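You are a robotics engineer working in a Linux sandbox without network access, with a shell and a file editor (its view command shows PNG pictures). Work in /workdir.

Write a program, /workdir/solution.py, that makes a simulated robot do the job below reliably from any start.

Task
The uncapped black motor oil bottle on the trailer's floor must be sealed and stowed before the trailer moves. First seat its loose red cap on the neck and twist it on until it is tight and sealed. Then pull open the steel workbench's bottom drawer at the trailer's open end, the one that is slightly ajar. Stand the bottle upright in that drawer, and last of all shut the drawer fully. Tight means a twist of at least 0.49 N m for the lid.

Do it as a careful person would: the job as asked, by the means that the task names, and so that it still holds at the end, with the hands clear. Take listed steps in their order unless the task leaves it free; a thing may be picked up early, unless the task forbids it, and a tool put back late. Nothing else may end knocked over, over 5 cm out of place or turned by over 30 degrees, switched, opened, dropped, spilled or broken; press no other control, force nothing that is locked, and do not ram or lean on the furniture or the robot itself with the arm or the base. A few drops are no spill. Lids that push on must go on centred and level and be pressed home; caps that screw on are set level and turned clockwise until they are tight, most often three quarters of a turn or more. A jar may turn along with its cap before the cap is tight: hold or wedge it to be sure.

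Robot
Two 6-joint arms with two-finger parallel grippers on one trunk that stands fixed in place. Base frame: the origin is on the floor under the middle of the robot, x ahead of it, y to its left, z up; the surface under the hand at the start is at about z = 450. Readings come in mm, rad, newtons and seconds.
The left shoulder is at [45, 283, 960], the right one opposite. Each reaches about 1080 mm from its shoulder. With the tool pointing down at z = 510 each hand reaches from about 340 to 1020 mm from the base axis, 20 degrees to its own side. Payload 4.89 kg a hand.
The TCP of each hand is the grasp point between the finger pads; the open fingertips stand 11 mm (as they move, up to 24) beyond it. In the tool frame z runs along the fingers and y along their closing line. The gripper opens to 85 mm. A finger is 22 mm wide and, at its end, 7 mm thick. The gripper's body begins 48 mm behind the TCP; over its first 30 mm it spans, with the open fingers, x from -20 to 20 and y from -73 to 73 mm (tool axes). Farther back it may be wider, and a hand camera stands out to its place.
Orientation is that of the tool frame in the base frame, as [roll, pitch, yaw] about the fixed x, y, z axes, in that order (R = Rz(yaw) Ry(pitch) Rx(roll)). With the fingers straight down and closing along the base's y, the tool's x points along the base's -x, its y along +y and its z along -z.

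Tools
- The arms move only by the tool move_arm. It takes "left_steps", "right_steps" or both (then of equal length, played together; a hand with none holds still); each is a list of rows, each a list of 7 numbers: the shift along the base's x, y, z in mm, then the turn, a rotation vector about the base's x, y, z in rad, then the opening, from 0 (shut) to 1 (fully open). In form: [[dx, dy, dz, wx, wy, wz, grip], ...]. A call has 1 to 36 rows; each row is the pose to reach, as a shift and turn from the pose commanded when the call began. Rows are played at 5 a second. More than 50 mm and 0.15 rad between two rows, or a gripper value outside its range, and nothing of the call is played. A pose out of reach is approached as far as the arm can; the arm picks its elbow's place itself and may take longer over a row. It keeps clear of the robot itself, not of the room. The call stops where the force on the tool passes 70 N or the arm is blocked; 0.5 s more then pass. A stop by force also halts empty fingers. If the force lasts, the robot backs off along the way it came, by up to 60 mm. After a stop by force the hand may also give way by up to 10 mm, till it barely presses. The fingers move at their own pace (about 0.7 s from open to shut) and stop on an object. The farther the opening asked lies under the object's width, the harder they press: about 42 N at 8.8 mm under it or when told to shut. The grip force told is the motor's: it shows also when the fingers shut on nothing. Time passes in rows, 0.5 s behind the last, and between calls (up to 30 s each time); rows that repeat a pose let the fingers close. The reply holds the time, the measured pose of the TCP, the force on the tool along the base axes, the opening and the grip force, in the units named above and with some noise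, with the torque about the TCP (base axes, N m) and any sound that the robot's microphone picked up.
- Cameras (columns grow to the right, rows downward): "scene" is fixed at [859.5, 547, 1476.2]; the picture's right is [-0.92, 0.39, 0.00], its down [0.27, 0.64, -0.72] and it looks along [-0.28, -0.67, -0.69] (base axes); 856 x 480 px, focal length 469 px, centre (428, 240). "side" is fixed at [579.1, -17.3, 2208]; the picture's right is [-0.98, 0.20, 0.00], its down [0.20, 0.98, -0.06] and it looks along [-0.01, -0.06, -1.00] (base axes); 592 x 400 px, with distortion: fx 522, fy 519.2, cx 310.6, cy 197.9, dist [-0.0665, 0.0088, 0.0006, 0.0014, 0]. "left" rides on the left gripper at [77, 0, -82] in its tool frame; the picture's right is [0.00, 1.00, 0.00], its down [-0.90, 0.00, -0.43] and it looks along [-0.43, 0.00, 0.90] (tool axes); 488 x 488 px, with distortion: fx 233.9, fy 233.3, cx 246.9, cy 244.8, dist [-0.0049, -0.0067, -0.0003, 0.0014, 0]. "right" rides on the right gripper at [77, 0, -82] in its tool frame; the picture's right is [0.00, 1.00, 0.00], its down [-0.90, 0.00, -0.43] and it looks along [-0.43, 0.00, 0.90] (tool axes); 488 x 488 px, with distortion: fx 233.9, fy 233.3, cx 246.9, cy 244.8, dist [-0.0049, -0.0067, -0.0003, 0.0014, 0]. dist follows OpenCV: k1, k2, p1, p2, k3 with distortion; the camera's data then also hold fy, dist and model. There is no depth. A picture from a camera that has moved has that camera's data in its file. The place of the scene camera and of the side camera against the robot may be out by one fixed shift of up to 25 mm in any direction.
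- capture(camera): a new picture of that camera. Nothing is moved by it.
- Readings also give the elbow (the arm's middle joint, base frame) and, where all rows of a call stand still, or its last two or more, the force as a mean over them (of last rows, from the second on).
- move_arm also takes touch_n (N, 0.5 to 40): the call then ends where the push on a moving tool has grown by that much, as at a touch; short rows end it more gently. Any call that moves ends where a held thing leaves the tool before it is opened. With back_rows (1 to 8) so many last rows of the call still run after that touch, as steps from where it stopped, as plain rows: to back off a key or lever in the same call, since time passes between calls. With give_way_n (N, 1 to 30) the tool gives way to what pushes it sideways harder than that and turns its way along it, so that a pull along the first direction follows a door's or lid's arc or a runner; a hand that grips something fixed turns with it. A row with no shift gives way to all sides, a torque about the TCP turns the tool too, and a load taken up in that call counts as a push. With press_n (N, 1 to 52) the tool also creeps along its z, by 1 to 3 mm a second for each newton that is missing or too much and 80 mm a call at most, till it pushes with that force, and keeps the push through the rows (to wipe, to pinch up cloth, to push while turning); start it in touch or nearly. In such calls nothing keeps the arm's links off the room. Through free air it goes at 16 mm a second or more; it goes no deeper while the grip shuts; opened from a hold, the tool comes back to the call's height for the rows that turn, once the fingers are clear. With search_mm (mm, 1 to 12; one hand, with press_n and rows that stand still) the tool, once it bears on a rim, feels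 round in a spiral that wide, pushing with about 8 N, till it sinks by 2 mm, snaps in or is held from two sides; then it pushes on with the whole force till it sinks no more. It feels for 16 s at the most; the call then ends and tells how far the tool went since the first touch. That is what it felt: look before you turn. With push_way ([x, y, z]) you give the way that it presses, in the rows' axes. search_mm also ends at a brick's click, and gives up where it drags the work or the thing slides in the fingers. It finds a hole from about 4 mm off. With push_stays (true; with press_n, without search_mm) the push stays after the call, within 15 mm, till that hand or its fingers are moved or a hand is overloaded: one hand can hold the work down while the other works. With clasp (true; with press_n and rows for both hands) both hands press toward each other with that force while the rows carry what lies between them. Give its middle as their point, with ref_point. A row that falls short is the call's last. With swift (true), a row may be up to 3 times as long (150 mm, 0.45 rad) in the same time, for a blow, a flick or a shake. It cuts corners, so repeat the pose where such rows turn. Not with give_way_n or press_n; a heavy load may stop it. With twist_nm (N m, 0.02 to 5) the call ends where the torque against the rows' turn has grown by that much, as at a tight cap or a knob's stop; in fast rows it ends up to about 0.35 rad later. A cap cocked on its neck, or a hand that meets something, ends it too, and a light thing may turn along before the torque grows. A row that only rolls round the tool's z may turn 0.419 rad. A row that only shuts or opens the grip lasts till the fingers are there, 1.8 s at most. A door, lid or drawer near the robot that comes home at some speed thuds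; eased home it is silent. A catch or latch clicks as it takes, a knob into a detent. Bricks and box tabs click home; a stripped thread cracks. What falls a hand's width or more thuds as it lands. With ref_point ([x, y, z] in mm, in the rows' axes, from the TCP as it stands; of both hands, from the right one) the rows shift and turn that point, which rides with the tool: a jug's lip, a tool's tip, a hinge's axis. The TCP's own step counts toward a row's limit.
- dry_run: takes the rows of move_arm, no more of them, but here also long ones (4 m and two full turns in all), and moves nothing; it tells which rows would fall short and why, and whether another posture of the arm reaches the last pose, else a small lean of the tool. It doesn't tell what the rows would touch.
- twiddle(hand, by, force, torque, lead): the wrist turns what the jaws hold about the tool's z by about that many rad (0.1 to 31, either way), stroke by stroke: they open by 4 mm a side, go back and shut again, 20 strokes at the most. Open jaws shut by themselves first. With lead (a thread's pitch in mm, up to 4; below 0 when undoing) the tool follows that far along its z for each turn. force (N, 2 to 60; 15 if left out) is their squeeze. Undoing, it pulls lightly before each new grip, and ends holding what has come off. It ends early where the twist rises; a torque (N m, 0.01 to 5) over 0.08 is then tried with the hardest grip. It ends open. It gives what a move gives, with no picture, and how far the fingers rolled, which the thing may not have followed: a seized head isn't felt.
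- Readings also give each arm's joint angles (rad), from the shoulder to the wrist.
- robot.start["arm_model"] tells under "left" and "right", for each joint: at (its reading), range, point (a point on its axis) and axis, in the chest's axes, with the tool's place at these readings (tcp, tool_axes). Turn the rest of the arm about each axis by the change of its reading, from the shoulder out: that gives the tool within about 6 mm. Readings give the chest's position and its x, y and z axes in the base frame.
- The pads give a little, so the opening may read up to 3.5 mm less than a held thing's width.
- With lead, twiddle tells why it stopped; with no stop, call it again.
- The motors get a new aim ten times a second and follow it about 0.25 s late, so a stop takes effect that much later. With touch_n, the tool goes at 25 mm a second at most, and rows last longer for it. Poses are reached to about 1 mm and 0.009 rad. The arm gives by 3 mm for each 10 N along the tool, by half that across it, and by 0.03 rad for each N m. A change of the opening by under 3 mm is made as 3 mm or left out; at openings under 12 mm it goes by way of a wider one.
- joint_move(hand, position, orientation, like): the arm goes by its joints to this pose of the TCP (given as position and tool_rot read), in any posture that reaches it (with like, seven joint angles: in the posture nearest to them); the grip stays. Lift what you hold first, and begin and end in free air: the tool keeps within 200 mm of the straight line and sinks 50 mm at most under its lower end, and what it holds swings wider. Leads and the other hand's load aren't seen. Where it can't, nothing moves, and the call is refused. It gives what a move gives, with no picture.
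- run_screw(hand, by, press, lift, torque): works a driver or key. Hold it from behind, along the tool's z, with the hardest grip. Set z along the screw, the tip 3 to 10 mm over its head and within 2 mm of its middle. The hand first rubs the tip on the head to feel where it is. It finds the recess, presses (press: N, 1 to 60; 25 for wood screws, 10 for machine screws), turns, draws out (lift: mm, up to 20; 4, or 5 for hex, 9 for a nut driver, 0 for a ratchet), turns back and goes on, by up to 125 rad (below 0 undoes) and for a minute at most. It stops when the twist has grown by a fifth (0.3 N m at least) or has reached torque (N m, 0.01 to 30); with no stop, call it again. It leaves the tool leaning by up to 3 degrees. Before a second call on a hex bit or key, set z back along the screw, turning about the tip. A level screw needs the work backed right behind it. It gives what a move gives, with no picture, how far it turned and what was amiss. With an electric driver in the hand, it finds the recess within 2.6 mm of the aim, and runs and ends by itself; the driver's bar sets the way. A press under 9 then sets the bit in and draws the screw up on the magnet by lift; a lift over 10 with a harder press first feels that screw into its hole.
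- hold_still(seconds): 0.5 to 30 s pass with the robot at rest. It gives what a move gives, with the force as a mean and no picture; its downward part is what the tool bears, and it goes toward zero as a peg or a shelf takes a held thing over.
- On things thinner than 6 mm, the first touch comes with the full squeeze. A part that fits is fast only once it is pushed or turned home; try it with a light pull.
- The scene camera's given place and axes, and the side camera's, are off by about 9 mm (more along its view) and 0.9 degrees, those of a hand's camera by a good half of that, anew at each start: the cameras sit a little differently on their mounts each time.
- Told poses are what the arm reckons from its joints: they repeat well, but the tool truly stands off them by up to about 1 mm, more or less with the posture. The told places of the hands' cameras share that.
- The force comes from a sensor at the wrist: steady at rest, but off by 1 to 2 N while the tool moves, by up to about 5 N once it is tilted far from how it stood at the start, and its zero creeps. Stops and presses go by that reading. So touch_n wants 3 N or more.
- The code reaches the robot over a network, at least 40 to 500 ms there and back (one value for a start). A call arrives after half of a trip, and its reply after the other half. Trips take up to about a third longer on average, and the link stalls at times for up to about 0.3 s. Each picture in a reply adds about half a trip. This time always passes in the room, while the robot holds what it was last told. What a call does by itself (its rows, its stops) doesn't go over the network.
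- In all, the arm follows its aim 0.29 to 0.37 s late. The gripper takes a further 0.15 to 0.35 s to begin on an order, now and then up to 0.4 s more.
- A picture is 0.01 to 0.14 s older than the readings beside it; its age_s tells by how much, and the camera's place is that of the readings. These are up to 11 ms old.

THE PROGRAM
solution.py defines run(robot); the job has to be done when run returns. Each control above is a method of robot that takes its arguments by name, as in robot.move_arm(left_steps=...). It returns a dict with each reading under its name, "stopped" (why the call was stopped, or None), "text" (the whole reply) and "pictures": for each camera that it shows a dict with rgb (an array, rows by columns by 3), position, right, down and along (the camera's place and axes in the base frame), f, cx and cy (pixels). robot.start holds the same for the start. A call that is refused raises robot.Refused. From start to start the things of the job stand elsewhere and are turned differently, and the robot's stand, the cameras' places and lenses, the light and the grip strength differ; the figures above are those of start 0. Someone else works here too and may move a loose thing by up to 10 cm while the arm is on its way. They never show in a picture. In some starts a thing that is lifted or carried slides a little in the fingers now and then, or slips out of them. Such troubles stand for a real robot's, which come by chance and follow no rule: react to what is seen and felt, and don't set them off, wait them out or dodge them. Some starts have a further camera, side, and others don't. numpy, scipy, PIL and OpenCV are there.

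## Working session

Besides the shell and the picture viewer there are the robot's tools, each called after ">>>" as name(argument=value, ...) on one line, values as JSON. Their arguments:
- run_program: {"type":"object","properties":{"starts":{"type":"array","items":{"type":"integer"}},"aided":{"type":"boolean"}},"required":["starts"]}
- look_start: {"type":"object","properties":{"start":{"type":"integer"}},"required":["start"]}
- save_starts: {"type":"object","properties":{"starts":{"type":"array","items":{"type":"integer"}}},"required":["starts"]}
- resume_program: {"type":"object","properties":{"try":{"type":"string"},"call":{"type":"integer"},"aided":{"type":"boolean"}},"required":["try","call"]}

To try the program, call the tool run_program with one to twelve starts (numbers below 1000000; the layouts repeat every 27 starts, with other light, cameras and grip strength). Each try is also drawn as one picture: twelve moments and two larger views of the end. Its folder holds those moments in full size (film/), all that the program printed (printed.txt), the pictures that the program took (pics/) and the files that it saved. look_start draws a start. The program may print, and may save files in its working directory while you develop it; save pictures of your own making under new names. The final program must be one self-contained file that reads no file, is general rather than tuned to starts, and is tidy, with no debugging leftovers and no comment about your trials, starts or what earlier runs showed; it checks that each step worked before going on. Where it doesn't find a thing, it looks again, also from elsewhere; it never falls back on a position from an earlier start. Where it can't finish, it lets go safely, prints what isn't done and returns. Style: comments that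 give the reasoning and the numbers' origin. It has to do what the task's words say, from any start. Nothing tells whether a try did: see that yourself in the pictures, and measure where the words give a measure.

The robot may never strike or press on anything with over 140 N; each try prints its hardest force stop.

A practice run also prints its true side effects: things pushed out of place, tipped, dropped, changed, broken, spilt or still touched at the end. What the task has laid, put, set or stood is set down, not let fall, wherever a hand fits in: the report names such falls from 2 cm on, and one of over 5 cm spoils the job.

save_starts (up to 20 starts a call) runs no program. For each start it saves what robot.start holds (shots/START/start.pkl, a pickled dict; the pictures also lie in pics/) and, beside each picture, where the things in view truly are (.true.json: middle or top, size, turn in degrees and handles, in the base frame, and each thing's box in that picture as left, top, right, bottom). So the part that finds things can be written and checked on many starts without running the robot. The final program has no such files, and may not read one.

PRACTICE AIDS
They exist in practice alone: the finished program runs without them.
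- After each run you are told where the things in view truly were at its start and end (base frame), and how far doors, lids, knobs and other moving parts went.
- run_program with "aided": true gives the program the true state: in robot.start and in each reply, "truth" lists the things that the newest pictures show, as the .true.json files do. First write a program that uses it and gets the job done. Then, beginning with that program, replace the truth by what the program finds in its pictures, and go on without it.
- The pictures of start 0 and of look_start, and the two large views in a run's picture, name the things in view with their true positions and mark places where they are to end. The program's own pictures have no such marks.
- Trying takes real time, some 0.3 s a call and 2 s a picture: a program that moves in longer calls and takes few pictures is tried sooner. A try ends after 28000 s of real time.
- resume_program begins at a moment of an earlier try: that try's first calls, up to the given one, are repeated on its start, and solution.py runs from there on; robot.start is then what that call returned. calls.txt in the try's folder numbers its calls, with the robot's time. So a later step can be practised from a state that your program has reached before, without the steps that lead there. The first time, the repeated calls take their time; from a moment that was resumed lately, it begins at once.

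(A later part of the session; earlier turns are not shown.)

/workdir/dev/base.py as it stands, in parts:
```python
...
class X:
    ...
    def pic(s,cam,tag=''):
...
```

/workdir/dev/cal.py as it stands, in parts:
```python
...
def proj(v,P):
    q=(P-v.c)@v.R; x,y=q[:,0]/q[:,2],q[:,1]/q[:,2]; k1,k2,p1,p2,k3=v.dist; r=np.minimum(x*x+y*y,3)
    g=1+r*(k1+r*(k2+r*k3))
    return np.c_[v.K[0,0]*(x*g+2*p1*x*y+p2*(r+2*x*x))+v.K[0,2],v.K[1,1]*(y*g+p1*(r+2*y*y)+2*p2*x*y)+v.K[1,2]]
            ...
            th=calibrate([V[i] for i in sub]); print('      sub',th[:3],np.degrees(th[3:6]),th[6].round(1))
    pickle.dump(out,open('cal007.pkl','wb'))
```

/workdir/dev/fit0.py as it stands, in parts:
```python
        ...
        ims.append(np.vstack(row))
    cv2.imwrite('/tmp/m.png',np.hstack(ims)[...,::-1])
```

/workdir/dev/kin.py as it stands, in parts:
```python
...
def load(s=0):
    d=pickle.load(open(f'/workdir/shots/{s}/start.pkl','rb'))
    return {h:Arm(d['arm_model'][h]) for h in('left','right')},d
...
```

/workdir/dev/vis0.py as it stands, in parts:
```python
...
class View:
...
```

>>> resume_program(try="008_start5", call=37, aided=true)

```text
start 5: the program ran to its end; ended at 88 s after 15 calls; force stops 0; side effects: oil bottle is still touched; oil bottle/cap is still touched; picture: runs/009_start5/film.png
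truly, at the start (base frame, mm): motor oil bottle middle [516.0, 45.0, 561.0], turned 61.0 degrees; steel workbench near bottom drawer middle [713.0, -532.0, 696.0], slid to 40.0 (shut 0.0, open 320.0); steel workbench near bottom drawer inside top [713.0, -595.0, 610.0], turned -180.0 degrees; tie-down strap middle [375.0, -479.0, 975.0]; bottle jack box middle [478.0, 628.0, 1105.0], turned -84.0 degrees
truly, at the end (base frame, mm): motor oil bottle middle [580.0, 60.0, 562.0], turned 44.0 degrees; steel workbench near bottom drawer middle [713.0, -532.0, 696.0], slid to 40.0 (shut 0.0, open 320.0); steel workbench near bottom drawer inside top [713.0, -595.0, 610.0], turned -180.0 degrees; lid middle [580.0, 60.0, 666.0], turned 79.0 degrees; grease sachet middle [480.0, -350.0, 454.0]; bag of rivets middle [679.0, -368.0, 455.0]
truly, parts that move: steel workbench near bottom drawer slides from 0 (shut) to 320 (open) mm: 40 at the start, 40 to 40 on the way, 40 at the end
press [580.7, 60.1, 686.1] [-2.2, 0.2, 6.9] [0.11, -0.11, 0.01] 2.482 39.2 R [0.5, 3.4, 0.6] [-0.29, 0.13, -0.27] None []
0 [580.7, 59.9, 685.8] [-2.2, 1.1, 7.0] [0.07, 0.04, 0.06] 2.091 39.2 R [0.9, 3.2, 0.7] [-0.34, 0.27, -0.33] None []
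1 [580.7, 59.8, 685.6] [-2.8, 1.2, 9.0] [0.06, 0.03, 0.05] 1.693 39.2 R [1.5, 3.5, 0.7] [-0.35, 0.28, -0.41] None []
2 [580.5, 59.9, 685.7] [-2.6, 1.9, 9.8] [0.02, 0.07, 0.05] 1.29 39.2 R [0.8, 3.2, 0.7] [-0.12, 0.12, -0.29] None []
3 [580.5, 59.9, 685.5] [-3.0, 1.5, 9.6] [0.08, 0.0, 0.04] 0.89 39.2 R [1.2, 3.1, 0.5] [-0.13, 0.13, -0.27] None []
4 [580.4, 60.0, 685.2] [-1.7, 1.5, 7.5] [0.03, 0.1, 0.04] 0.49 39.2 R [1.0, 3.3, 0.7] [-0.18, 0.1, -0.36] None []
5 [580.4, 60.4, 684.9] [-2.5, 1.6, 6.7] [0.0, 0.03, 0.05] 0.089 39.2 R [0.7, 2.7, 0.5] [-0.14, 0.1, -0.33] None []
6 [580.4, 60.4, 684.6] [-1.9, 1.1, 6.1] [0.03, 0.06, 0.04] -0.312 39.2 R [0.9, 3.3, 0.6] [-0.34, 0.25, -0.42] None []
7 [580.3, 60.5, 684.4] [-0.3, 2.4, 6.6] [0.11, 0.02, 0.03] -0.71 39.2 R [0.6, 3.6, 1.0] [-0.28, 0.18, -0.39] None []
8 [580.5, 60.4, 684.2] [0.1, 2.7, 6.5] [0.04, 0.08, 0.06] -1.11 39.2 R [0.1, 3.3, 0.9] [-0.31, 0.14, -0.41] None []
9 [580.5, 60.7, 683.9] [0.4, 3.1, 6.5] [0.16, 0.22, 0.05] -1.515 39.2 R [-0.5, 4.3, 0.6] [-0.29, 0.13, -0.43] None []
10 [580.6, 60.6, 683.6] [0.8, 1.5, 6.7] [0.18, 0.1, 0.38] -1.899 39.2 R [-0.6, 4.3, 0.5] [-0.41, 0.18, -0.7] None []
11 [580.2, 59.8, 683.2] [0.1, 0.6, 0.4] [0.05, 0.08, -0.36] -2.243 39.2 R [-1.4, 4.1, 0.6] [-0.19, 0.07, 0.07] stopped in row 4 (left hand): the torque grew by the amount asked; the commanded pose is now the measured one ['stopped in row 4 (left hand): the torque grew by the amount asked; the commanded pose is now the measured one']
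```

```bash
cd /workdir/dev && cat > e5.py <<'E'
def run(robot):
    x=X(robot); h='left'
    x.last=robot.hold_still(seconds=0.5)
    def sh(tag):
        l=x.last; print(tag,l['left_position'][2],l['left_ft_force'][2],l['left_ft_torque'][2],l['left_joint angles'][-1],'R',l['right_ft_torque'][2],l['stopped'] and l['stopped'][:70],[t for t in l['text'].split('\n')[20:] if 'chest' not in t and 'stopped' not in t],[k for k in l if 'sound' in k])
    x.last=robot.move_arm(left_steps=[[0,0,0,0,0,0,0]]*4,press_n=8); sh('press')
    x.last=robot.move_arm(left_steps=[[0,0,0,0,0,-0.15*(k+1),0] for k in range(33)],press_n=8,twist_nm=0.15); sh('run')
    for i in range(22):
        x.last=robot.move_arm(left_steps=[[0,0,0,0,0,-0.05,0]]*2); sh(i)
    x.last=robot.hold_still(seconds=2); sh('end')
    print(x.last['text'])
    x.pic('left')
E
cat base.py e5.py > ../solution.py
```

```text
(no output)
```

>>> resume_program(try="008_start5", call=37, aided=true)

```text
start 5: the program ran to its end; ended at 106 s after 27 calls; force stops 0; side effects: oil bottle is still touched; oil bottle/cap is still touched; picture: runs/010_start5/film.png
truly, at the start (base frame, mm): motor oil bottle middle [516.0, 45.0, 561.0], turned 61.0 degrees; steel workbench near bottom drawer middle [713.0, -532.0, 696.0], slid to 40.0 (shut 0.0, open 320.0); steel workbench near bottom drawer inside top [713.0, -595.0, 610.0], turned -180.0 degrees; tie-down strap middle [375.0, -479.0, 975.0]; bottle jack box middle [478.0, 628.0, 1105.0], turned -84.0 degrees
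truly, at the end (base frame, mm): motor oil bottle middle [580.0, 59.0, 562.0], turned 42.0 degrees; steel workbench near bottom drawer middle [713.0, -532.0, 696.0], slid to 40.0 (shut 0.0, open 320.0); steel workbench near bottom drawer inside top [713.0, -595.0, 610.0], turned -180.0 degrees; lid middle [580.0, 60.0, 666.0], turned 72.0 degrees; grease sachet middle [480.0, -350.0, 454.0]; bag of rivets middle [679.0, -368.0, 455.0]
truly, parts that move: steel workbench near bottom drawer slides from 0 (shut) to 320 (open) mm: 40 at the start, 40 to 40 on the way, 40 at the end
press 686.1 6.9 0.01 2.482 R -0.27 None [] []
run 683.7 -0.7 -0.3 -1.852 R 0.02 stopped in row 31 (left hand): the torque grew by the amount asked; th [] []
0 683.6 -0.5 0.34 -1.885 R -0.56 None [] []
1 683.6 -0.1 0.44 -1.939 R -0.75 None [] []
2 683.6 -0.7 0.53 -1.988 R -0.72 None [] []
3 683.5 -0.8 0.64 -2.04 R -0.91 None [] []
4 683.6 -0.9 0.7 -2.093 R -0.95 None [] []
5 683.7 -0.3 0.73 -2.138 R -0.99 None [] []
6 683.8 -0.6 0.78 -2.185 R -1.07 None [] []
7 683.7 -1.1 0.9 -2.236 R -1.09 None [] []
8 683.7 -0.9 0.89 -2.281 R -1.17 None [] []
9 683.6 -1.0 0.91 -2.337 R -1.12 None [] []
10 683.6 -0.1 0.95 -2.377 R -1.15 None [] []
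11 683.6 -0.3 1.07 -2.428 R -1.35 None [] []
12 683.7 -0.3 1.15 -2.475 R -1.34 None [] []
13 683.8 -0.1 1.03 -2.531 R -1.21 None [] []
14 683.8 -0.8 1.01 -2.58 R -1.29 None [] []
15 684.0 -0.2 0.91 -2.632 R -1.17 None [] []
16 683.9 -0.5 0.81 -2.683 R -1.04 None [] []
17 683.9 -0.6 0.85 -2.735 R -1.11 None [] []
18 683.9 -0.9 0.75 -2.786 R -1.01 None [] []
19 683.9 -0.6 0.84 -2.836 R -1.08 None [] []
20 683.9 -0.2 1.04 -2.876 R -1.24 None [] []
21 683.7 -1.3 1.16 -2.923 R -1.33 None [] []
end 683.6 -0.9 1.08 -2.925 R -1.27 None [] []
time_s: 105.3
left_position: [581.6, 59.9, 683.6]
left_tool_rot: [-3.131, -0.003, -0.178]
left_ft_force: [1.9, -3.1, -0.9]
left_mean force: [1.67, -3.16, -0.96]
left_ft_torque: [-0.02, -0.22, 1.08]
left_opening: 39.2
left_grasp_force: 34.8
left_joint angles: [0.396, 0.805, 0.0, 1.761, 2.567, 1.581, -2.925]
left_elbow: [340.1, 296.0, 1255.0]
right_position: [558.2, 38.9, 544.4]
right_tool_rot: [-3.14, 1.084, -2.382]
right_ft_force: [-2.8, 7.3, 0.6]
right_mean force: [-3.31, 7.04, 0.56]
right_ft_torque: [-0.42, 0.05, -1.27]
right_opening: 55.6
right_grasp_force: 34.2
right_joint angles: [0.445, 1.567, 0.0, 1.651, 4.281, 1.295, -0.15]
right_elbow: [441.0, -231.0, 960.9]
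chest position: [-0.1, -0.1, 960.0]
chest axes: [[1.0, 0.0, 0.0], [0.0, 1.0, 0.0], [0.0, 0.0, 1.0]]
```

```bash
cd /workdir/dev && cat > t5.py <<'E'
from cal import *
P=pickle.load(open('../runs/007_start3/mypics.pkl','rb')); th=pickle.load(open('cal007.pkl','rb'))[3]
ims=[]
for p in (P[0],P[1]):
    v=View(p,th[:6]); k=.7
    Y,X=np.meshgrid(np.arange(-600,700,1/k),np.arange(150,1300,1/k))
    uv=proj(v,np.c_[X.ravel(),Y.ravel(),np.full(X.size,450)]).astype(np.float32)
    im=cv2.remap(v.rgb,uv[:,0].reshape(X.shape),uv[:,1].reshape(X.shape),cv2.INTER_CUBIC)
    im=(255*(im/255.)**.7).astype(np.uint8)
    for x in range(200,1300,100): r=int((x-150)*k); cv2.line(im,(0,r),(2000,r),(0,160,0),1); cv2.putText(im,str(x),(0,r-2),0,.45,(0,255,0))
    for y in range(-500,700,100): c=int((y+600)*k); cv2.line(im,(c,0),(c,2000),(0,160,0),1); cv2.putText(im,str(y),(c,12),0,.45,(0,255,0))
    ims.append(im)
top=np.hstack(ims)
sc=[cv2.imread(f'../shots/{s}/pics/000_scene.png')[...,::-1] for s in (10,11)]
bot=np.zeros((480,top.shape[1],3),np.uint8); bot[:,:856]=sc[0]; bot[:,900:1756]=sc[1]
cv2.imwrite('/tmp/m.png',np.vstack([top,bot])[...,::-1]); print(top.shape)
E
python3 t5.py
```

```text
(805, 1820, 3)
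```

View /tmp/m.png

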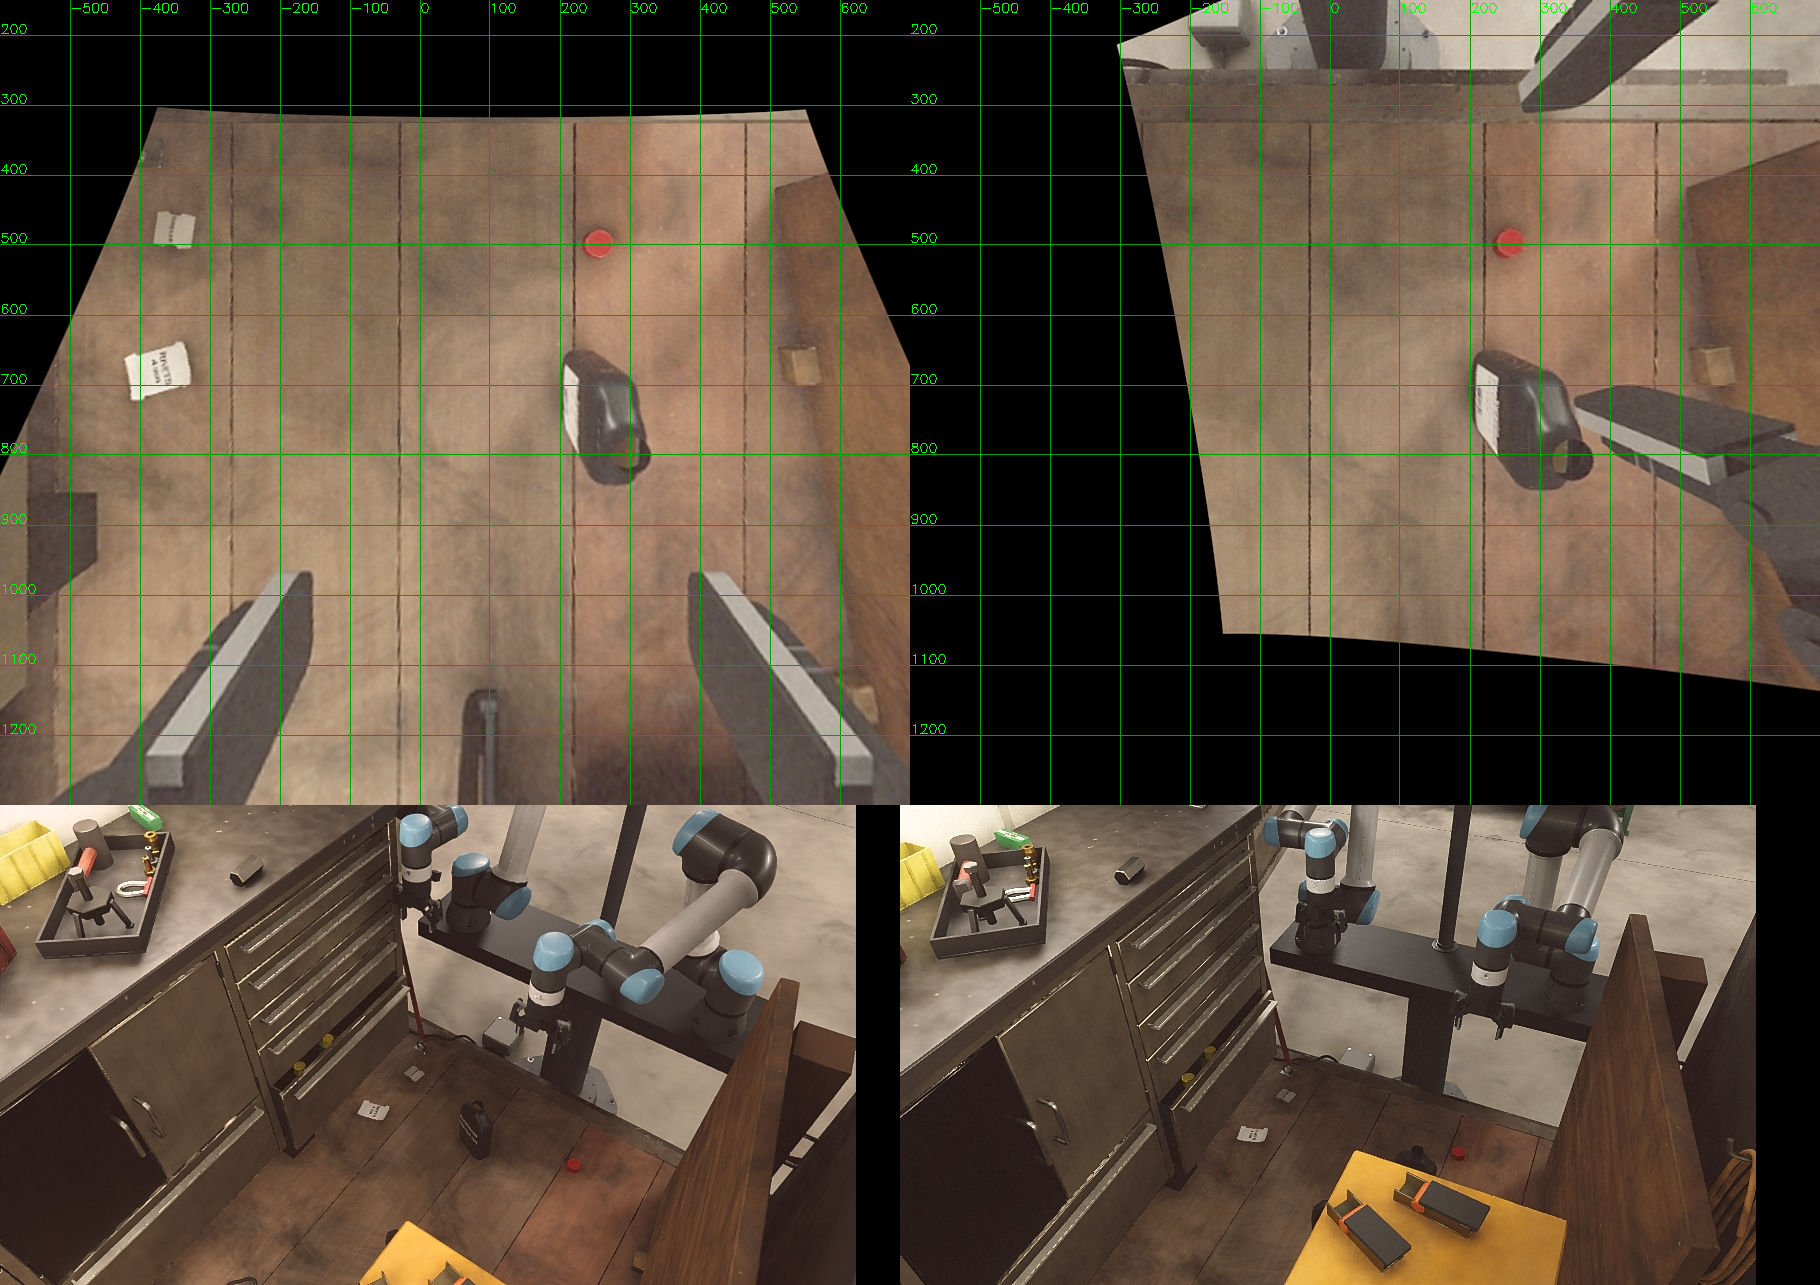

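```bash
cd /workdir; ls; ls dev runs; cat dev/base.py; cat dev/cal.py
```

```text
dev
pics
runs
shots
solution.py
start0
summ.py
dev:
base.py
cal.py
cal007.pkl
e1.py
e2.py
e3.py
e4.py
e5.py
fit0.py
kin.py
mont.py
t1.py
t2.py
t3.py
t4.py
t5.py
vis0.py

runs:
003_start0
004_start0
004_start1
005_start0
006_start1
006_start14
006_start15
006_start16
006_start2
006_start3
006_start7
006_start9
007_start0
007_start1
007_start13
007_start20
007_start3
007_start6
008_start5
009_start5
010_start5
import numpy as np, pickle
from scipy.spatial.transform import Rotation as Rot
np.set_printoptions(precision=2,suppress=True,linewidth=200)
def tool(az,down,roll=0):
    a,d=np.radians([az,down])
    z=np.array([np.cos(a)*np.cos(d),np.sin(a)*np.cos(d),-np.sin(d)])
    x=np.array([np.cos(a)*np.sin(d),np.sin(a)*np.sin(d),np.cos(d)])
    return np.c_[x,np.cross(z,x),z]@Rot.from_euler('z',roll,degrees=True).as_matrix()
class X:
    def __init__(s,robot):
        s.r=robot; s.last=robot.start; s.grip={'left':1.,'right':1.}; s.pics=[]; s.log=open('log.txt','w')
    def pose(s,h):
        return np.array(s.last[h+'_position']),Rot.from_euler('xyz',s.last[h+'_tool_rot']).as_matrix()
    def show(s,h,tag=''):
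        l=s.last
        print(tag,h,'t',l['time_s'],'p',l[h+'_position'],'F',l[h+'_ft_force'],'T',l[h+'_ft_torque'],'o',l[h+'_opening'],l[h+'_grasp_force'],'q',l[h+'_joint angles'],'stop',l['stopped'],[t for t in l['text'].split('\n') if 'reach' in t or 'sound' in t or 'heard' in t])
    def go(s,h,p=None,R=None,g=None,step=40,turn=0.13,hold=0,**kw):
        p0,R0=s.pose(h)
        p=p0 if p is None else np.array(p,float); R=R0 if R is None else R
        if g is not None: s.grip[h]=g
        w=Rot.from_matrix(R@R0.T).as_rotvec()
        n=int(max(1,np.ceil(np.linalg.norm(p-p0)/step),np.ceil(np.linalg.norm(w)/turn)))
        k=int(np.ceil((n+hold)/36))
        for c in range(k):
            m=int(np.ceil(n/k))
            rows=[[*map(float,(p-p0)*(i+1)/m/k),*map(float,w*(i+1)/m/k),s.grip[h]] for i in range(m)]
            if c==k-1: rows+=[rows[-1]]*hold
            s.last=s.r.move_arm(**{h+'_steps':rows},**kw)
            if s.last['stopped']: break
        s.log.write(str([s.last[k] for k in ('time_s',h+'_position',h+'_ft_force',h+'_ft_torque',h+'_opening','stopped')])+str([t for t in s.last['text'].split('\n') if 'reach' in t])+'\n'); s.log.flush()
        return s.last
    def pic(s,cam,tag=''):
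        r=s.r.capture(camera=cam)
        p=dict(r['pictures'][cam]); p['tag']=tag; p['cam']=cam
        for h in('left','right'):
            p[h+'_pose']=s.pose(h); p[h+'_opening']=s.last[h+'_opening']
        p['truth']=r.get('truth')
        s.pics.append(p)
        pickle.dump(s.pics,open('mypics.pkl','wb'))
        return r
    def truth(s,name):
        return [t for t in s.r.start['truth'] if t['name']==name][0]
from vis0 import *
import itertools,time,sys
def floor_map(v,z,xs,ys,cell):
    X,Y=np.meshgrid(xs,ys); P=np.c_[X.ravel(),Y.ravel(),np.full(X.size,z)]
    q=(P-v.c)@v.R; ok=(q[:,2]>0)&(np.hypot(q[:,0],q[:,1])<1.5*q[:,2])
    uv=proj(v,P).astype(np.float32); h,w=v.rgb.shape[:2]
    ok&=(uv[:,0]>2)&(uv[:,0]<w-3)&(uv[:,1]>2)&((uv[:,1]<275)|((uv[:,1]<390)&(abs(uv[:,0]-247)<55)))
    g=np.log(v.rgb.astype(np.float32).sum(2)+10)
    im=cv2.remap(g,uv[:,0].reshape(X.shape),uv[:,1].reshape(X.shape),cv2.INTER_LINEAR)
    m=ok.reshape(X.shape).astype(np.float32)
    blur=lambda s:cv2.GaussianBlur(im*m,(0,0),s)/(cv2.GaussianBlur(m,(0,0),s)+1e-6)
    return (blur(1.2)-blur(6))*m,m
def proj(v,P):
    q=(P-v.c)@v.R; x,y=q[:,0]/q[:,2],q[:,1]/q[:,2]; k1,k2,p1,p2,k3=v.dist; r=np.minimum(x*x+y*y,3)
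    g=1+r*(k1+r*(k2+r*k3))
    return np.c_[v.K[0,0]*(x*g+2*p1*x*y+p2*(r+2*x*x))+v.K[0,2],v.K[1,1]*(y*g+p1*(r+2*y*y)+2*p2*x*y)+v.K[1,2]]
def calibrate(V,verbose=False,zs=3):
    cell=2.; xs=np.arange(330,950,cell); ys=np.arange(-400,480,cell)
    th=np.r_[np.zeros(6),450.]
    for reach in (14,4):
        for v in V: v.set(th[:6])
        maps=[floor_map(v,th[6],xs,ys,cell) for v in V]
        obs=[];h=20
        for i,j in itertools.combinations(range(len(V)),2):
            (a,ma),(b,mb)=maps[i],maps[j]; A=[];B=[];W=[]
            for r in range(h+reach,len(ys)-h-reach,h):
                for c in range(h+reach,len(xs)-h-reach,h):
                    sa=np.s_[r-h:r+h+1,c-h:c+h+1]; sb=np.s_[r-h-reach:r+h+reach+1,c-h-reach:c+h+reach+1]
                    if ma[sa].min()<1 or mb[sa].min()<1: continue
                    s=cv2.matchTemplate(b[sb],a[sa],cv2.TM_CCOEFF_NORMED)
                    _,top,_,(u,w)=cv2.minMaxLoc(s)
                    if top<0.6 or not(0<u<2*reach and 0<w<2*reach): continue
                    n=s[w-1:w+2,u-1:u+2].astype(float)
                    g=np.array([n[1,2]-n[1,0],n[2,1]-n[0,1]])/2
                    hxy=(n[2,2]+n[0,0]-n[0,2]-n[2,0])/4
                    H=-np.array([[n[1,2]+n[1,0]-2*top,hxy],[hxy,n[2,1]+n[0,1]-2*top]])
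                    if np.linalg.eigvalsh(H)[0]<0.002: continue
                    d=np.array([u-reach,w-reach])+np.linalg.solve(H,g)
                    A.append([xs[c],ys[r],th[6]]);B.append([xs[c]+d[0]*cell,ys[r]+d[1]*cell,th[6]]);W.append(np.linalg.cholesky(H/np.trace(H)))
            if A: obs.append((i,j,(np.array(A)-V[i].c)@V[i].R,(np.array(B)-V[j].c)@V[j].R,np.array(W)))
        def res(t):
            for v in V: v.set(t[:6])
            out=[]
            for i,j,a,b,W in obs:
                f=lambda v,d:(v.c+(d@v.R.T)*((t[6]-v.c[2])/(d@v.R.T)[:,2:]))[:,:2]
                out.append(np.einsum('nk,nkl->nl',f(V[i],a)-f(V[j],b),W).ravel())
            return np.r_[np.concatenate(out),t[:3]/10,t[3:6]/0.02,(t[6]-450)/zs]
        s=least_squares(res,th,loss='soft_l1' if reach>5 else 'cauchy',f_scale=0.6,x_scale=[1,1,1,.002,.002,.002,1]); th=s.x
        if verbose: print('  ',reach,len(s.fun)//2,np.median(abs(s.fun)).round(2),th[:3],np.degrees(th[3:6]),th[6].round(1))
    for v in V: v.set(th[:6])
    return th
if __name__=='__main__':
    out={}
    for s in (0,1,3,6,13,20):
        P=pickle.load(open(f'../runs/007_start{s}/mypics.pkl','rb'))
        V=[View(p) for p in P if p['tag']=='cal']
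        t=time.time();print(s); out[s]=calibrate(V,True); print(time.time()-t)
        for sub in ([0,1,3,6],[1,2,4,5],[0,1,4,6]):
            th=calibrate([V[i] for i in sub]); print('      sub',th[:3],np.degrees(th[3:6]),th[6].round(1))
    pickle.dump(out,open('cal007.pkl','wb'))
```

```bash
cd /workdir; cat dev/vis0.py; cat dev/fit0.py; cat dev/kin.py; cat dev/e5.py; cat dev/mont.py
```

```text
import numpy as np, cv2, pickle
from scipy.optimize import least_squares
from scipy.spatial.transform import Rotation as Rot
np.set_printoptions(precision=2,suppress=True,linewidth=200)
class View:
    def __init__(s,p,fix=np.zeros(6)):
        s.p=p; s.rgb=p['rgb']
        R=np.c_[p['right'],p['down'],p['along']]; u,_,v=np.linalg.svd(R); s.R0=u@v
        s.c0=np.array(p['position'],float)
        s.K=np.array([[p['f'],0,p['cx']],[0,p.get('fy',p['f']),p['cy']],[0,0,1]]); s.dist=np.array(p.get('dist',np.zeros(5)),float)
        s.set(fix)
    def set(s,fix):
        s.c=s.c0+s.R0@fix[:3]; s.R=s.R0@Rot.from_rotvec(fix[3:]).as_matrix(); return s
    def norm(s,uv):
        return cv2.undistortPoints(np.array(uv,float).reshape(-1,1,2),s.K,s.dist).reshape(-1,2)
    def rays(s,uv):
        n=s.norm(uv); return np.c_[n,np.ones(len(n))]@s.R.T
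    def proj(s,X):
        q=(np.array(X,float).reshape(-1,3)-s.c)@s.R
        return cv2.projectPoints(q,np.zeros(3),np.zeros(3),s.K,s.dist)[0].reshape(-1,2)
    def onz(s,uv,z):
        d=s.rays(uv); return s.c+d*((z-s.c[2])/d[:,2:])
def tri(vs,uvs):
    A=np.zeros((3,3));b=np.zeros(3)
    for v,uv in zip(vs,uvs):
        d=v.rays(uv)[0]; d/=np.linalg.norm(d); M=np.eye(3)-np.outer(d,d); A+=M; b+=M@v.c
    X=np.linalg.solve(A,b)
    return X,[float(np.linalg.norm(v.proj(X)[0]-uv).round(1)) for v,uv in zip(vs,uvs)]
from cal import *
from scipy.ndimage import map_coordinates, gaussian_filter1d
def ring(a,b,z,n=2,k=48):
    t=np.arange(k)*2*np.pi/k; c,s=np.cos(t),np.sin(t)
    r=(abs(c)**n+abs(s)**n)**(-1/n)
    return np.c_[a*r*c,b*r*s,np.full(k,z)]
def bottle(s):
    a,b,n,z1,a2,b2,z2,a3,b3,z3,r,top,zn=s
    return [np.vstack([ring(a-3,b-3,0,n),ring(a,b,5,n),ring(a,b,z1,n),ring(a2,b2,z2,n),ring(a3,b3,z3,2.3)]),np.vstack([ring(r,r,zn),ring(r,r,top)])]
def cap(s): return [np.vstack([ring(s[0],s[0],0),ring(s[0],s[0],s[1]-1.5),ring(s[0]-1.5,s[0]-1.5,s[1])])]
def place(P,q): return P@Rot.from_euler('z',q[2]).as_matrix().T+[q[0],q[1],450]
def free(v,X):
    p,R=v.p['left_pose']; c=(v.c-p)@R; d=(X-v.c)@R; ok=np.ones(len(X),bool)
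    for x in (14,0,-14):
        k=(x-c[0])/np.minimum(d[:,0],-1e-6); y,z=c[1]+k*d[:,1],c[2]+k*d[:,2]
        ok&=~(((z<16)&(abs(y)>38))|(z<-25))
    return ok
def outline(v,parts):
    hulls=[];UV=[]
    for P in parts:
        uv=proj(v,P); UV.append(uv); hulls.append(cv2.convexHull(uv.astype(np.float32),returnPoints=False).ravel())
    out=[];off=0
    for k,(P,uv,h) in enumerate(zip(parts,UV,hulls)):
        i,j=h,np.roll(h,-1); e=uv[j]-uv[i]; L=np.hypot(*e.T); cum=np.r_[0,np.cumsum(L)]
        s=np.arange(0,cum[-1],2.5); m=np.searchsorted(cum,s,'right')-1; f=(s-cum[m])/L[m]
        X=P[i[m]]*(1-f[:,None])+P[j[m]]*f[:,None]; n=np.c_[e[m,1],-e[m,0]]/L[m,None]; u=proj(v,X)
        ok=free(v,X)&(u>8).all(1)&(u<480).all(1)
        for l in range(len(parts)):
            if l!=k:
                poly=UV[l][hulls[l]].astype(np.float32); ok&=np.array([cv2.pointPolygonTest(poly,(float(a),float(b)),True)<-1 for a,b in u])
        out.append((off+i[m][ok],off+j[m][ok],f[ok],u[ok],n[ok])); off+=len(P)
    return [np.concatenate(x) for x in zip(*out)]
def edges(F,u,n,reach):
    t=np.arange(-reach-3,reach+3.01,.5); S=u[:,None]+t[None,:,None]*n[:,None]
    g=gaussian_filter1d(map_coordinates(F,[S[...,1],S[...,0]],order=1,mode='nearest'),1.5,axis=1,order=1)*2
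    k=g[:,6:-6].argmax(1)+6; r=np.arange(len(u)); a,b,c=g[r,k-1],g[r,k],g[r,k+1]
    return t[k]+.25*np.clip((a-c)/np.minimum(a-2*b+c,-1e-9),-2,2),b
def feats(v):
    im=cv2.GaussianBlur(v.rgb.astype(np.float32),(0,0),.8); R,G,B=im.transpose(2,0,1)
    w=R-B; v.warm=w/np.median(w[:270]); v.red=-(R+B-2*G)/(R+G+B+20)
if __name__=='__main__':
    C=pickle.load(open('cal007.pkl','rb')); D=[]
    for s in C:
        P=pickle.load(open(f'../runs/007_start{s}/mypics.pkl','rb'))
        b=[t for p in P for t in p['truth'] if t['name']=='motor oil bottle'][0]
        V=[View(p,C[s][:6]) for p in P if p['tag'] in('cal','bottle')]
        for v in V: feats(v)
        r=cv2.GaussianBlur(V[2].red,(0,0),3); uv=cv2.minMaxLoc(r[:270])[2]; c=V[2].onz([uv],468)[0]
        D.append((s,V,np.array([*b['centre'][:2],np.radians(b['yaw'])]),np.array([c[0],c[1],0])))
    for name,model,s0,feat,ix in (('bottle',bottle,[58.5,29,4,145,52,28,158,20,19,190,17,210,185],'warm',2),('cap',cap,[20,22],'red',3)):
        ns=len(s0); th=np.r_[s0,np.concatenate([d[ix] for d in D])]
        for reach in (5,3,3,2,2,2):
            obs=[]
            for k,d in enumerate(D):
                parts=[place(P,th[ns+3*k:ns+3*k+3]) for P in model(th[:ns])]
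                for v in d[1]:
                    i,j,f,u,n=outline(v,parts)
                    if len(i)<5: continue
                    t,w=edges(getattr(v,feat),u,n,reach); obs.append((k,v,i,j,f[:,None],u+t[:,None]*n,n,np.clip(w/(.1 if ix==2 else .05),0,1)))
            def res(t):
                M=np.vstack(model(t[:ns])); W=[place(M,t[ns+3*k:ns+3*k+3]) for k in range(len(D))]
                return np.r_[np.concatenate([w*((proj(v,W[k][i]*(1-f)+W[k][j]*f)-e)*n).sum(1) for k,v,i,j,f,e,n,w in obs]),(t[:ns]-s0)*.3]
            s=least_squares(res,th,loss='cauchy',f_scale=.5,max_nfev=8); th=s.x
            print(name,th[:ns],np.median(abs(s.fun)).round(2))
        for k,d in enumerate(D): print(d[0],th[ns+3*k:ns+3*k+3],(th[ns+3*k:ns+3*k+3]-d[ix])*[1,1,57.3])
        if ix==2: TH=th
    ims=[]
    for k,d in enumerate(D[:5]):
        row=[]
        for v in (d[1][1],d[1][7],d[1][8]):
            parts=[place(P,TH[13+3*k:16+3*k]) for P in bottle(TH[:13])]
            u=outline(v,parts)[3]; c=(u.min(0)+u.max(0))/2
            M=np.array([[2.5,0,190-2.5*c[0]],[0,2.5,190-2.5*c[1]]]); im=cv2.warpAffine((255*(v.rgb/255.)**.7).astype(np.uint8),M,(380,380),flags=cv2.INTER_CUBIC)
            for p in (u*2.5+M[:,2]).round().astype(int): cv2.circle(im,tuple(map(int,p)),1,(0,255,0),-1)
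            row.append(im)
        ims.append(np.vstack(row))
    cv2.imwrite('/tmp/m.png',np.hstack(ims)[...,::-1])
import numpy as np, pickle
from scipy.spatial.transform import Rotation as Rot
class Arm:
    def __init__(s,model,chest=(0,0,960)):
        keep=[0,1,3,4,5,6]
        s.at=np.array(model['at'])[keep]; s.range=np.array(model['range'])[keep]
        s.pt=np.array(model['point'])[keep]+chest; s.ax=np.array(model['axis'])[keep]
        s.ax/=np.linalg.norm(s.ax,axis=1)[:,None]
        s.tcp=np.array(model['tcp'])+chest; s.R=np.array(model['tool_axes']).T
    def fk(s,q):
        R=np.eye(3); t=np.zeros(3); P=[];A=[]
        for p,a,d in zip(s.pt,s.ax,q-s.at):
            P.append(R@p+t); A.append(R@a)
            r=Rot.from_rotvec(a*d).as_matrix()
            t=t+R@(p-r@p); R=R@r
        return R@s.tcp+t,R@s.R,np.array(P),np.array(A)
    def ik(s,p,R,q,n=40):
        q=q.copy()
        for i in range(n):
            t,r,P,A=s.fk(q)
            e=np.r_[p-t,300*Rot.from_matrix(R@r.T).as_rotvec()]
            if np.linalg.norm(e)<0.2: break
            J=np.r_[np.cross(A,t-P).T,300*A.T]
            d=J.T@np.linalg.solve(J@J.T+25*np.eye(6),e)
            q+=d*min(1,0.3/np.abs(d).max())
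        return q,np.linalg.norm(e)
def tool(az,down,roll=0):
    """z along azimuth az (deg), dipping by down; camera (tool +x) on upper/back side when roll=0"""
    a,d=np.radians([az,down])
    z=np.array([np.cos(a)*np.cos(d),np.sin(a)*np.cos(d),-np.sin(d)])
    x=np.array([np.cos(a)*np.sin(d),np.sin(a)*np.sin(d),np.cos(d)])
    R=np.c_[x,np.cross(z,x),z]
    return R@Rot.from_euler('z',roll,degrees=True).as_matrix()
def load(s=0):
    d=pickle.load(open(f'/workdir/shots/{s}/start.pkl','rb'))
    return {h:Arm(d['arm_model'][h]) for h in('left','right')},d
def track(arm,q,p,R,n=12):
    p0,R0,_,_=arm.fk(q); w=Rot.from_matrix(R@R0.T).as_rotvec()
    for u in np.linspace(0,1,n+1)[1:]:
        q,e=arm.ik(p0+u*(p-p0),Rot.from_rotvec(w*u).as_matrix()@R0,q)
    return q,e
if __name__=='__main__':
    np.set_printoptions(precision=2,suppress=True,linewidth=200)
    A,d=load(0)
    for h in A:
        print(h,A[h].range.T)
    a=A['right']
    for x in (560,713):
      for y in (-364,-84):
        for az,dn,roll in ((-90,45,0),(-90,45,180),(-90,20,0),(-90,20,180),(-90,5,0),(-90,5,180)):
            q,e=track(a,a.at,np.array([x,y,835.]),tool(az,dn,roll),30)
            print(x,y,az,dn,roll,q,round(e,1),a.fk(q)[2][2:].round(0).tolist())
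    a=A['left']
    for x in (520,600,713,800):
        for y in (-200,-300):
            q,e=track(a,a.at,np.array([x,y,830.]),tool(180,90),30)
            print(x,y,q,round(e,1),a.fk(q)[2][2:].round(0).tolist())
def run(robot):
    x=X(robot); h='left'
    x.last=robot.hold_still(seconds=0.5)
    def sh(tag):
        l=x.last; print(tag,l['left_position'][2],l['left_ft_force'][2],l['left_ft_torque'][2],l['left_joint angles'][-1],'R',l['right_ft_torque'][2],l['stopped'] and l['stopped'][:70],[t for t in l['text'].split('\n')[20:] if 'chest' not in t and 'stopped' not in t],[k for k in l if 'sound' in k])
    x.last=robot.move_arm(left_steps=[[0,0,0,0,0,0,0]]*4,press_n=8); sh('press')
    x.last=robot.move_arm(left_steps=[[0,0,0,0,0,-0.15*(k+1),0] for k in range(33)],press_n=8,twist_nm=0.15); sh('run')
    for i in range(22):
        x.last=robot.move_arm(left_steps=[[0,0,0,0,0,-0.05,0]]*2); sh(i)
    x.last=robot.hold_still(seconds=2); sh('end')
    print(x.last['text'])
    x.pic('left')
import sys,glob
from PIL import Image, ImageDraw
# mont.py out ncols size files...
out,n,sz=sys.argv[1],int(sys.argv[2]),int(sys.argv[3]); fs=sys.argv[4:]
M=Image.new('RGB',(sz*n,sz*((len(fs)+n-1)//n)))
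for i,f in enumerate(fs):
    im=Image.open(f).convert('RGB'); k=sz/max(im.size); im=im.resize((int(im.width*k),int(im.height*k)),Image.BICUBIC)
    ImageDraw.Draw(im).text((3,3),'/'.join(f.split('/')[-3:]),fill=(0,255,0))
    M.paste(im,(sz*(i%n),sz*(i//n)))
M.save(out)
```

```bash
cd /workdir; cat dev/e3.py; echo ------; cat dev/e4.py; echo ------; cat dev/e2.py; ls runs/008_start5 runs/007_start0 runs/006_start1
```

```text
def run(robot):
    x=X(robot); h='left'
    b=x.truth('motor oil bottle'); c=np.array(b['centre']); yaw=b['yaw']
    x.go('right',[335,-195,1115],tool(180,90))
    for p,R in (((620,100,950),tool(180,90)),((560,130,850),tool(280,80)),((560,60,830),tool(180,90)),((600,80,850),tool(80,80)),((620,60,860),tool(30,75)),((600,100,850),tool(100,90)),((480,120,830),tool(180,60))):
        x.go(h,p,R,hold=1); x.pic(h,'cal')
    x.go(h,[c[0],c[1],830],tool(180,90))
    a=(yaw+90)%180-90
    for k in (a+270 if a<0 else a+90,):
        pass
    a0=(yaw+90-110)%180+110   # thin axis azimuth within 110..290
    seq=[a0,a0-90,a0-180] if a0>200 else [a0,a0+90,a0+179]
    for az in seq:
        x.go(h,[c[0],c[1],715],tool(az,90),hold=1); x.pic(h,'bottle')
    x.go(h,[c[0],c[1],760],tool(seq[1],90))
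    x.go(h,[c[0],c[1],830],tool(180,90))
    x.go(h,[640,-50,1000],tool(270,70)); x.pic(h,'handle')
    x.go(h,[600,-150,950],tool(270,40),hold=1); x.pic(h,'handle')
    x.go(h,[600,-250,870],tool(270,15),hold=1); x.pic(h,'handle')
    x.go(h,[600,-250,780],tool(270,10),hold=1); x.pic(h,'handle')
    x.go(h,[620,-270,850],tool(270,15,90),hold=1); x.pic(h,'handle')
------
def run(robot):
    x=X(robot); h='left'
    b=x.truth('motor oil bottle'); c=np.array(b['centre']); yaw=b['yaw']
    x.go('right',[335,-195,1115],tool(180,90))
    az=yaw%180+90 if yaw%180<90 else yaw%180
    az=(yaw-135)%180+135
    x.go(h,[c[0],c[1],800],tool(az,90),g=0.3)
    x.go(h,[c[0],c[1],705],hold=1)
    x.go(h,[c[0],c[1],675],touch_n=3,step=2); x.show(h,'rim')
    x.go(h,[c[0],c[1],705],g=0.7,hold=2)
    x.go(h,[c[0],c[1],672],touch_n=4,step=5)
    x.go(h,g=0,hold=3); x.show(h,'neck'); x.pic(h)
    x.go(h,[c[0],c[1],680],step=2); x.last=robot.hold_still(seconds=0.5); x.show(h,'lifted')
    x.go(h,[580,60,680],tool(225,90),step=8,turn=0.06); x.show(h,'moved'); x.pic(h)
    x.go(h,[580,60,671],step=1.5); x.show(h,'down')
    x.go(h,g=0.8,hold=2); x.go(h,[580,60,760],g=1); x.pic(h)
    R=tool(45,28,180); e=np.array([1,1,0])/2**.5; g=np.array([580,60,545.])-30*e
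    x.go('right',[400,-150,900],tool(180,90))
    x.go('right',g-100*e+[0,0,200],tool(45,60,180))
    x.go('right',g-80*e,R); x.pic('right')
    x.go('right',g,R,touch_n=5,step=5); x.show('right','around')
    x.go('right',g=0,hold=3); x.show('right','hold'); x.pic('right');x.pic('left');x.pic('scene')
    x.go(h,[500,250,760],tool(225,90))
    x.go(h,[500,250,520],g=.7); x.pic(h)
    x.go(h,[500,250,479],touch_n=4,step=5)
    x.go(h,g=0,hold=3); x.show(h,'cap'); x.pic(h)
    x.go(h,[500,250,730],step=25)
    x.go(h,[580,60,720],tool(300,90),step=25); x.pic(h)
    x.go(h,[580,60,700],hold=2); x.show(h,'over');x.pic('right')
    x.go(h,[580,60,665],touch_n=5,step=1.5); x.show(h,'seated'); x.pic('right'); x.pic(h)
    print(x.last['text'])
------
def run(robot):
    x=X(robot); h='left'
    x.go('right',[300,-200,1100],tool(180,90))
    x.go(h,[600,150,1000],tool(180,90))
    R=tool(-90,15,90)
    x.go(h,[640,-100,900],R,g=0.45)
    c=np.array([640,-371,835.]); z=R[:,2]
    x.go(h,c-z*70,R,hold=2); x.pic(h)
    x.go(h,c-z*30,R)
    x.go(h,c-z*(-5),R,touch_n=4,step=5); print(x.last['text'])
    p,_=x.pose(h)
    x.go(h,p-z*4,R)
    x.go(h,g=0,hold=3); x.pic(h)
    for i in range(4):
        p,_=x.pose(h)
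        x.go(h,p+[0,60,0],step=15)
    p,_=x.pose(h)
    x.go(h,p+[0,50,0],step=5,touch_n=15); print(x.last['text'])
    x.go(h,g=0.45,hold=2)
    p,_=x.pose(h)
    x.go(h,p-z*50)
    x.go(h,[640,-50,1000])
    x.go(h,[640,-130,1000],tool(-90,65,0),g=1); x.pic(h)
    x.go(h,[700,-180,930],tool(-90,65,0)); x.pic(h)
    x.go(h,[600,-230,930],tool(-90,75,90)); x.pic(h)
    x.pic('scene')
runs/006_start1:
calls.txt
film
film.png
log.txt
mypics.pkl
pics
printed.txt
solution.py

runs/007_start0:
calls.txt
film
film.png
log.txt
mypics.pkl
pics
printed.txt
solution.py

runs/008_start5:
calls.txt
film
film.png
log.txt
mypics.pkl
pics
printed.txt
solution.py
```

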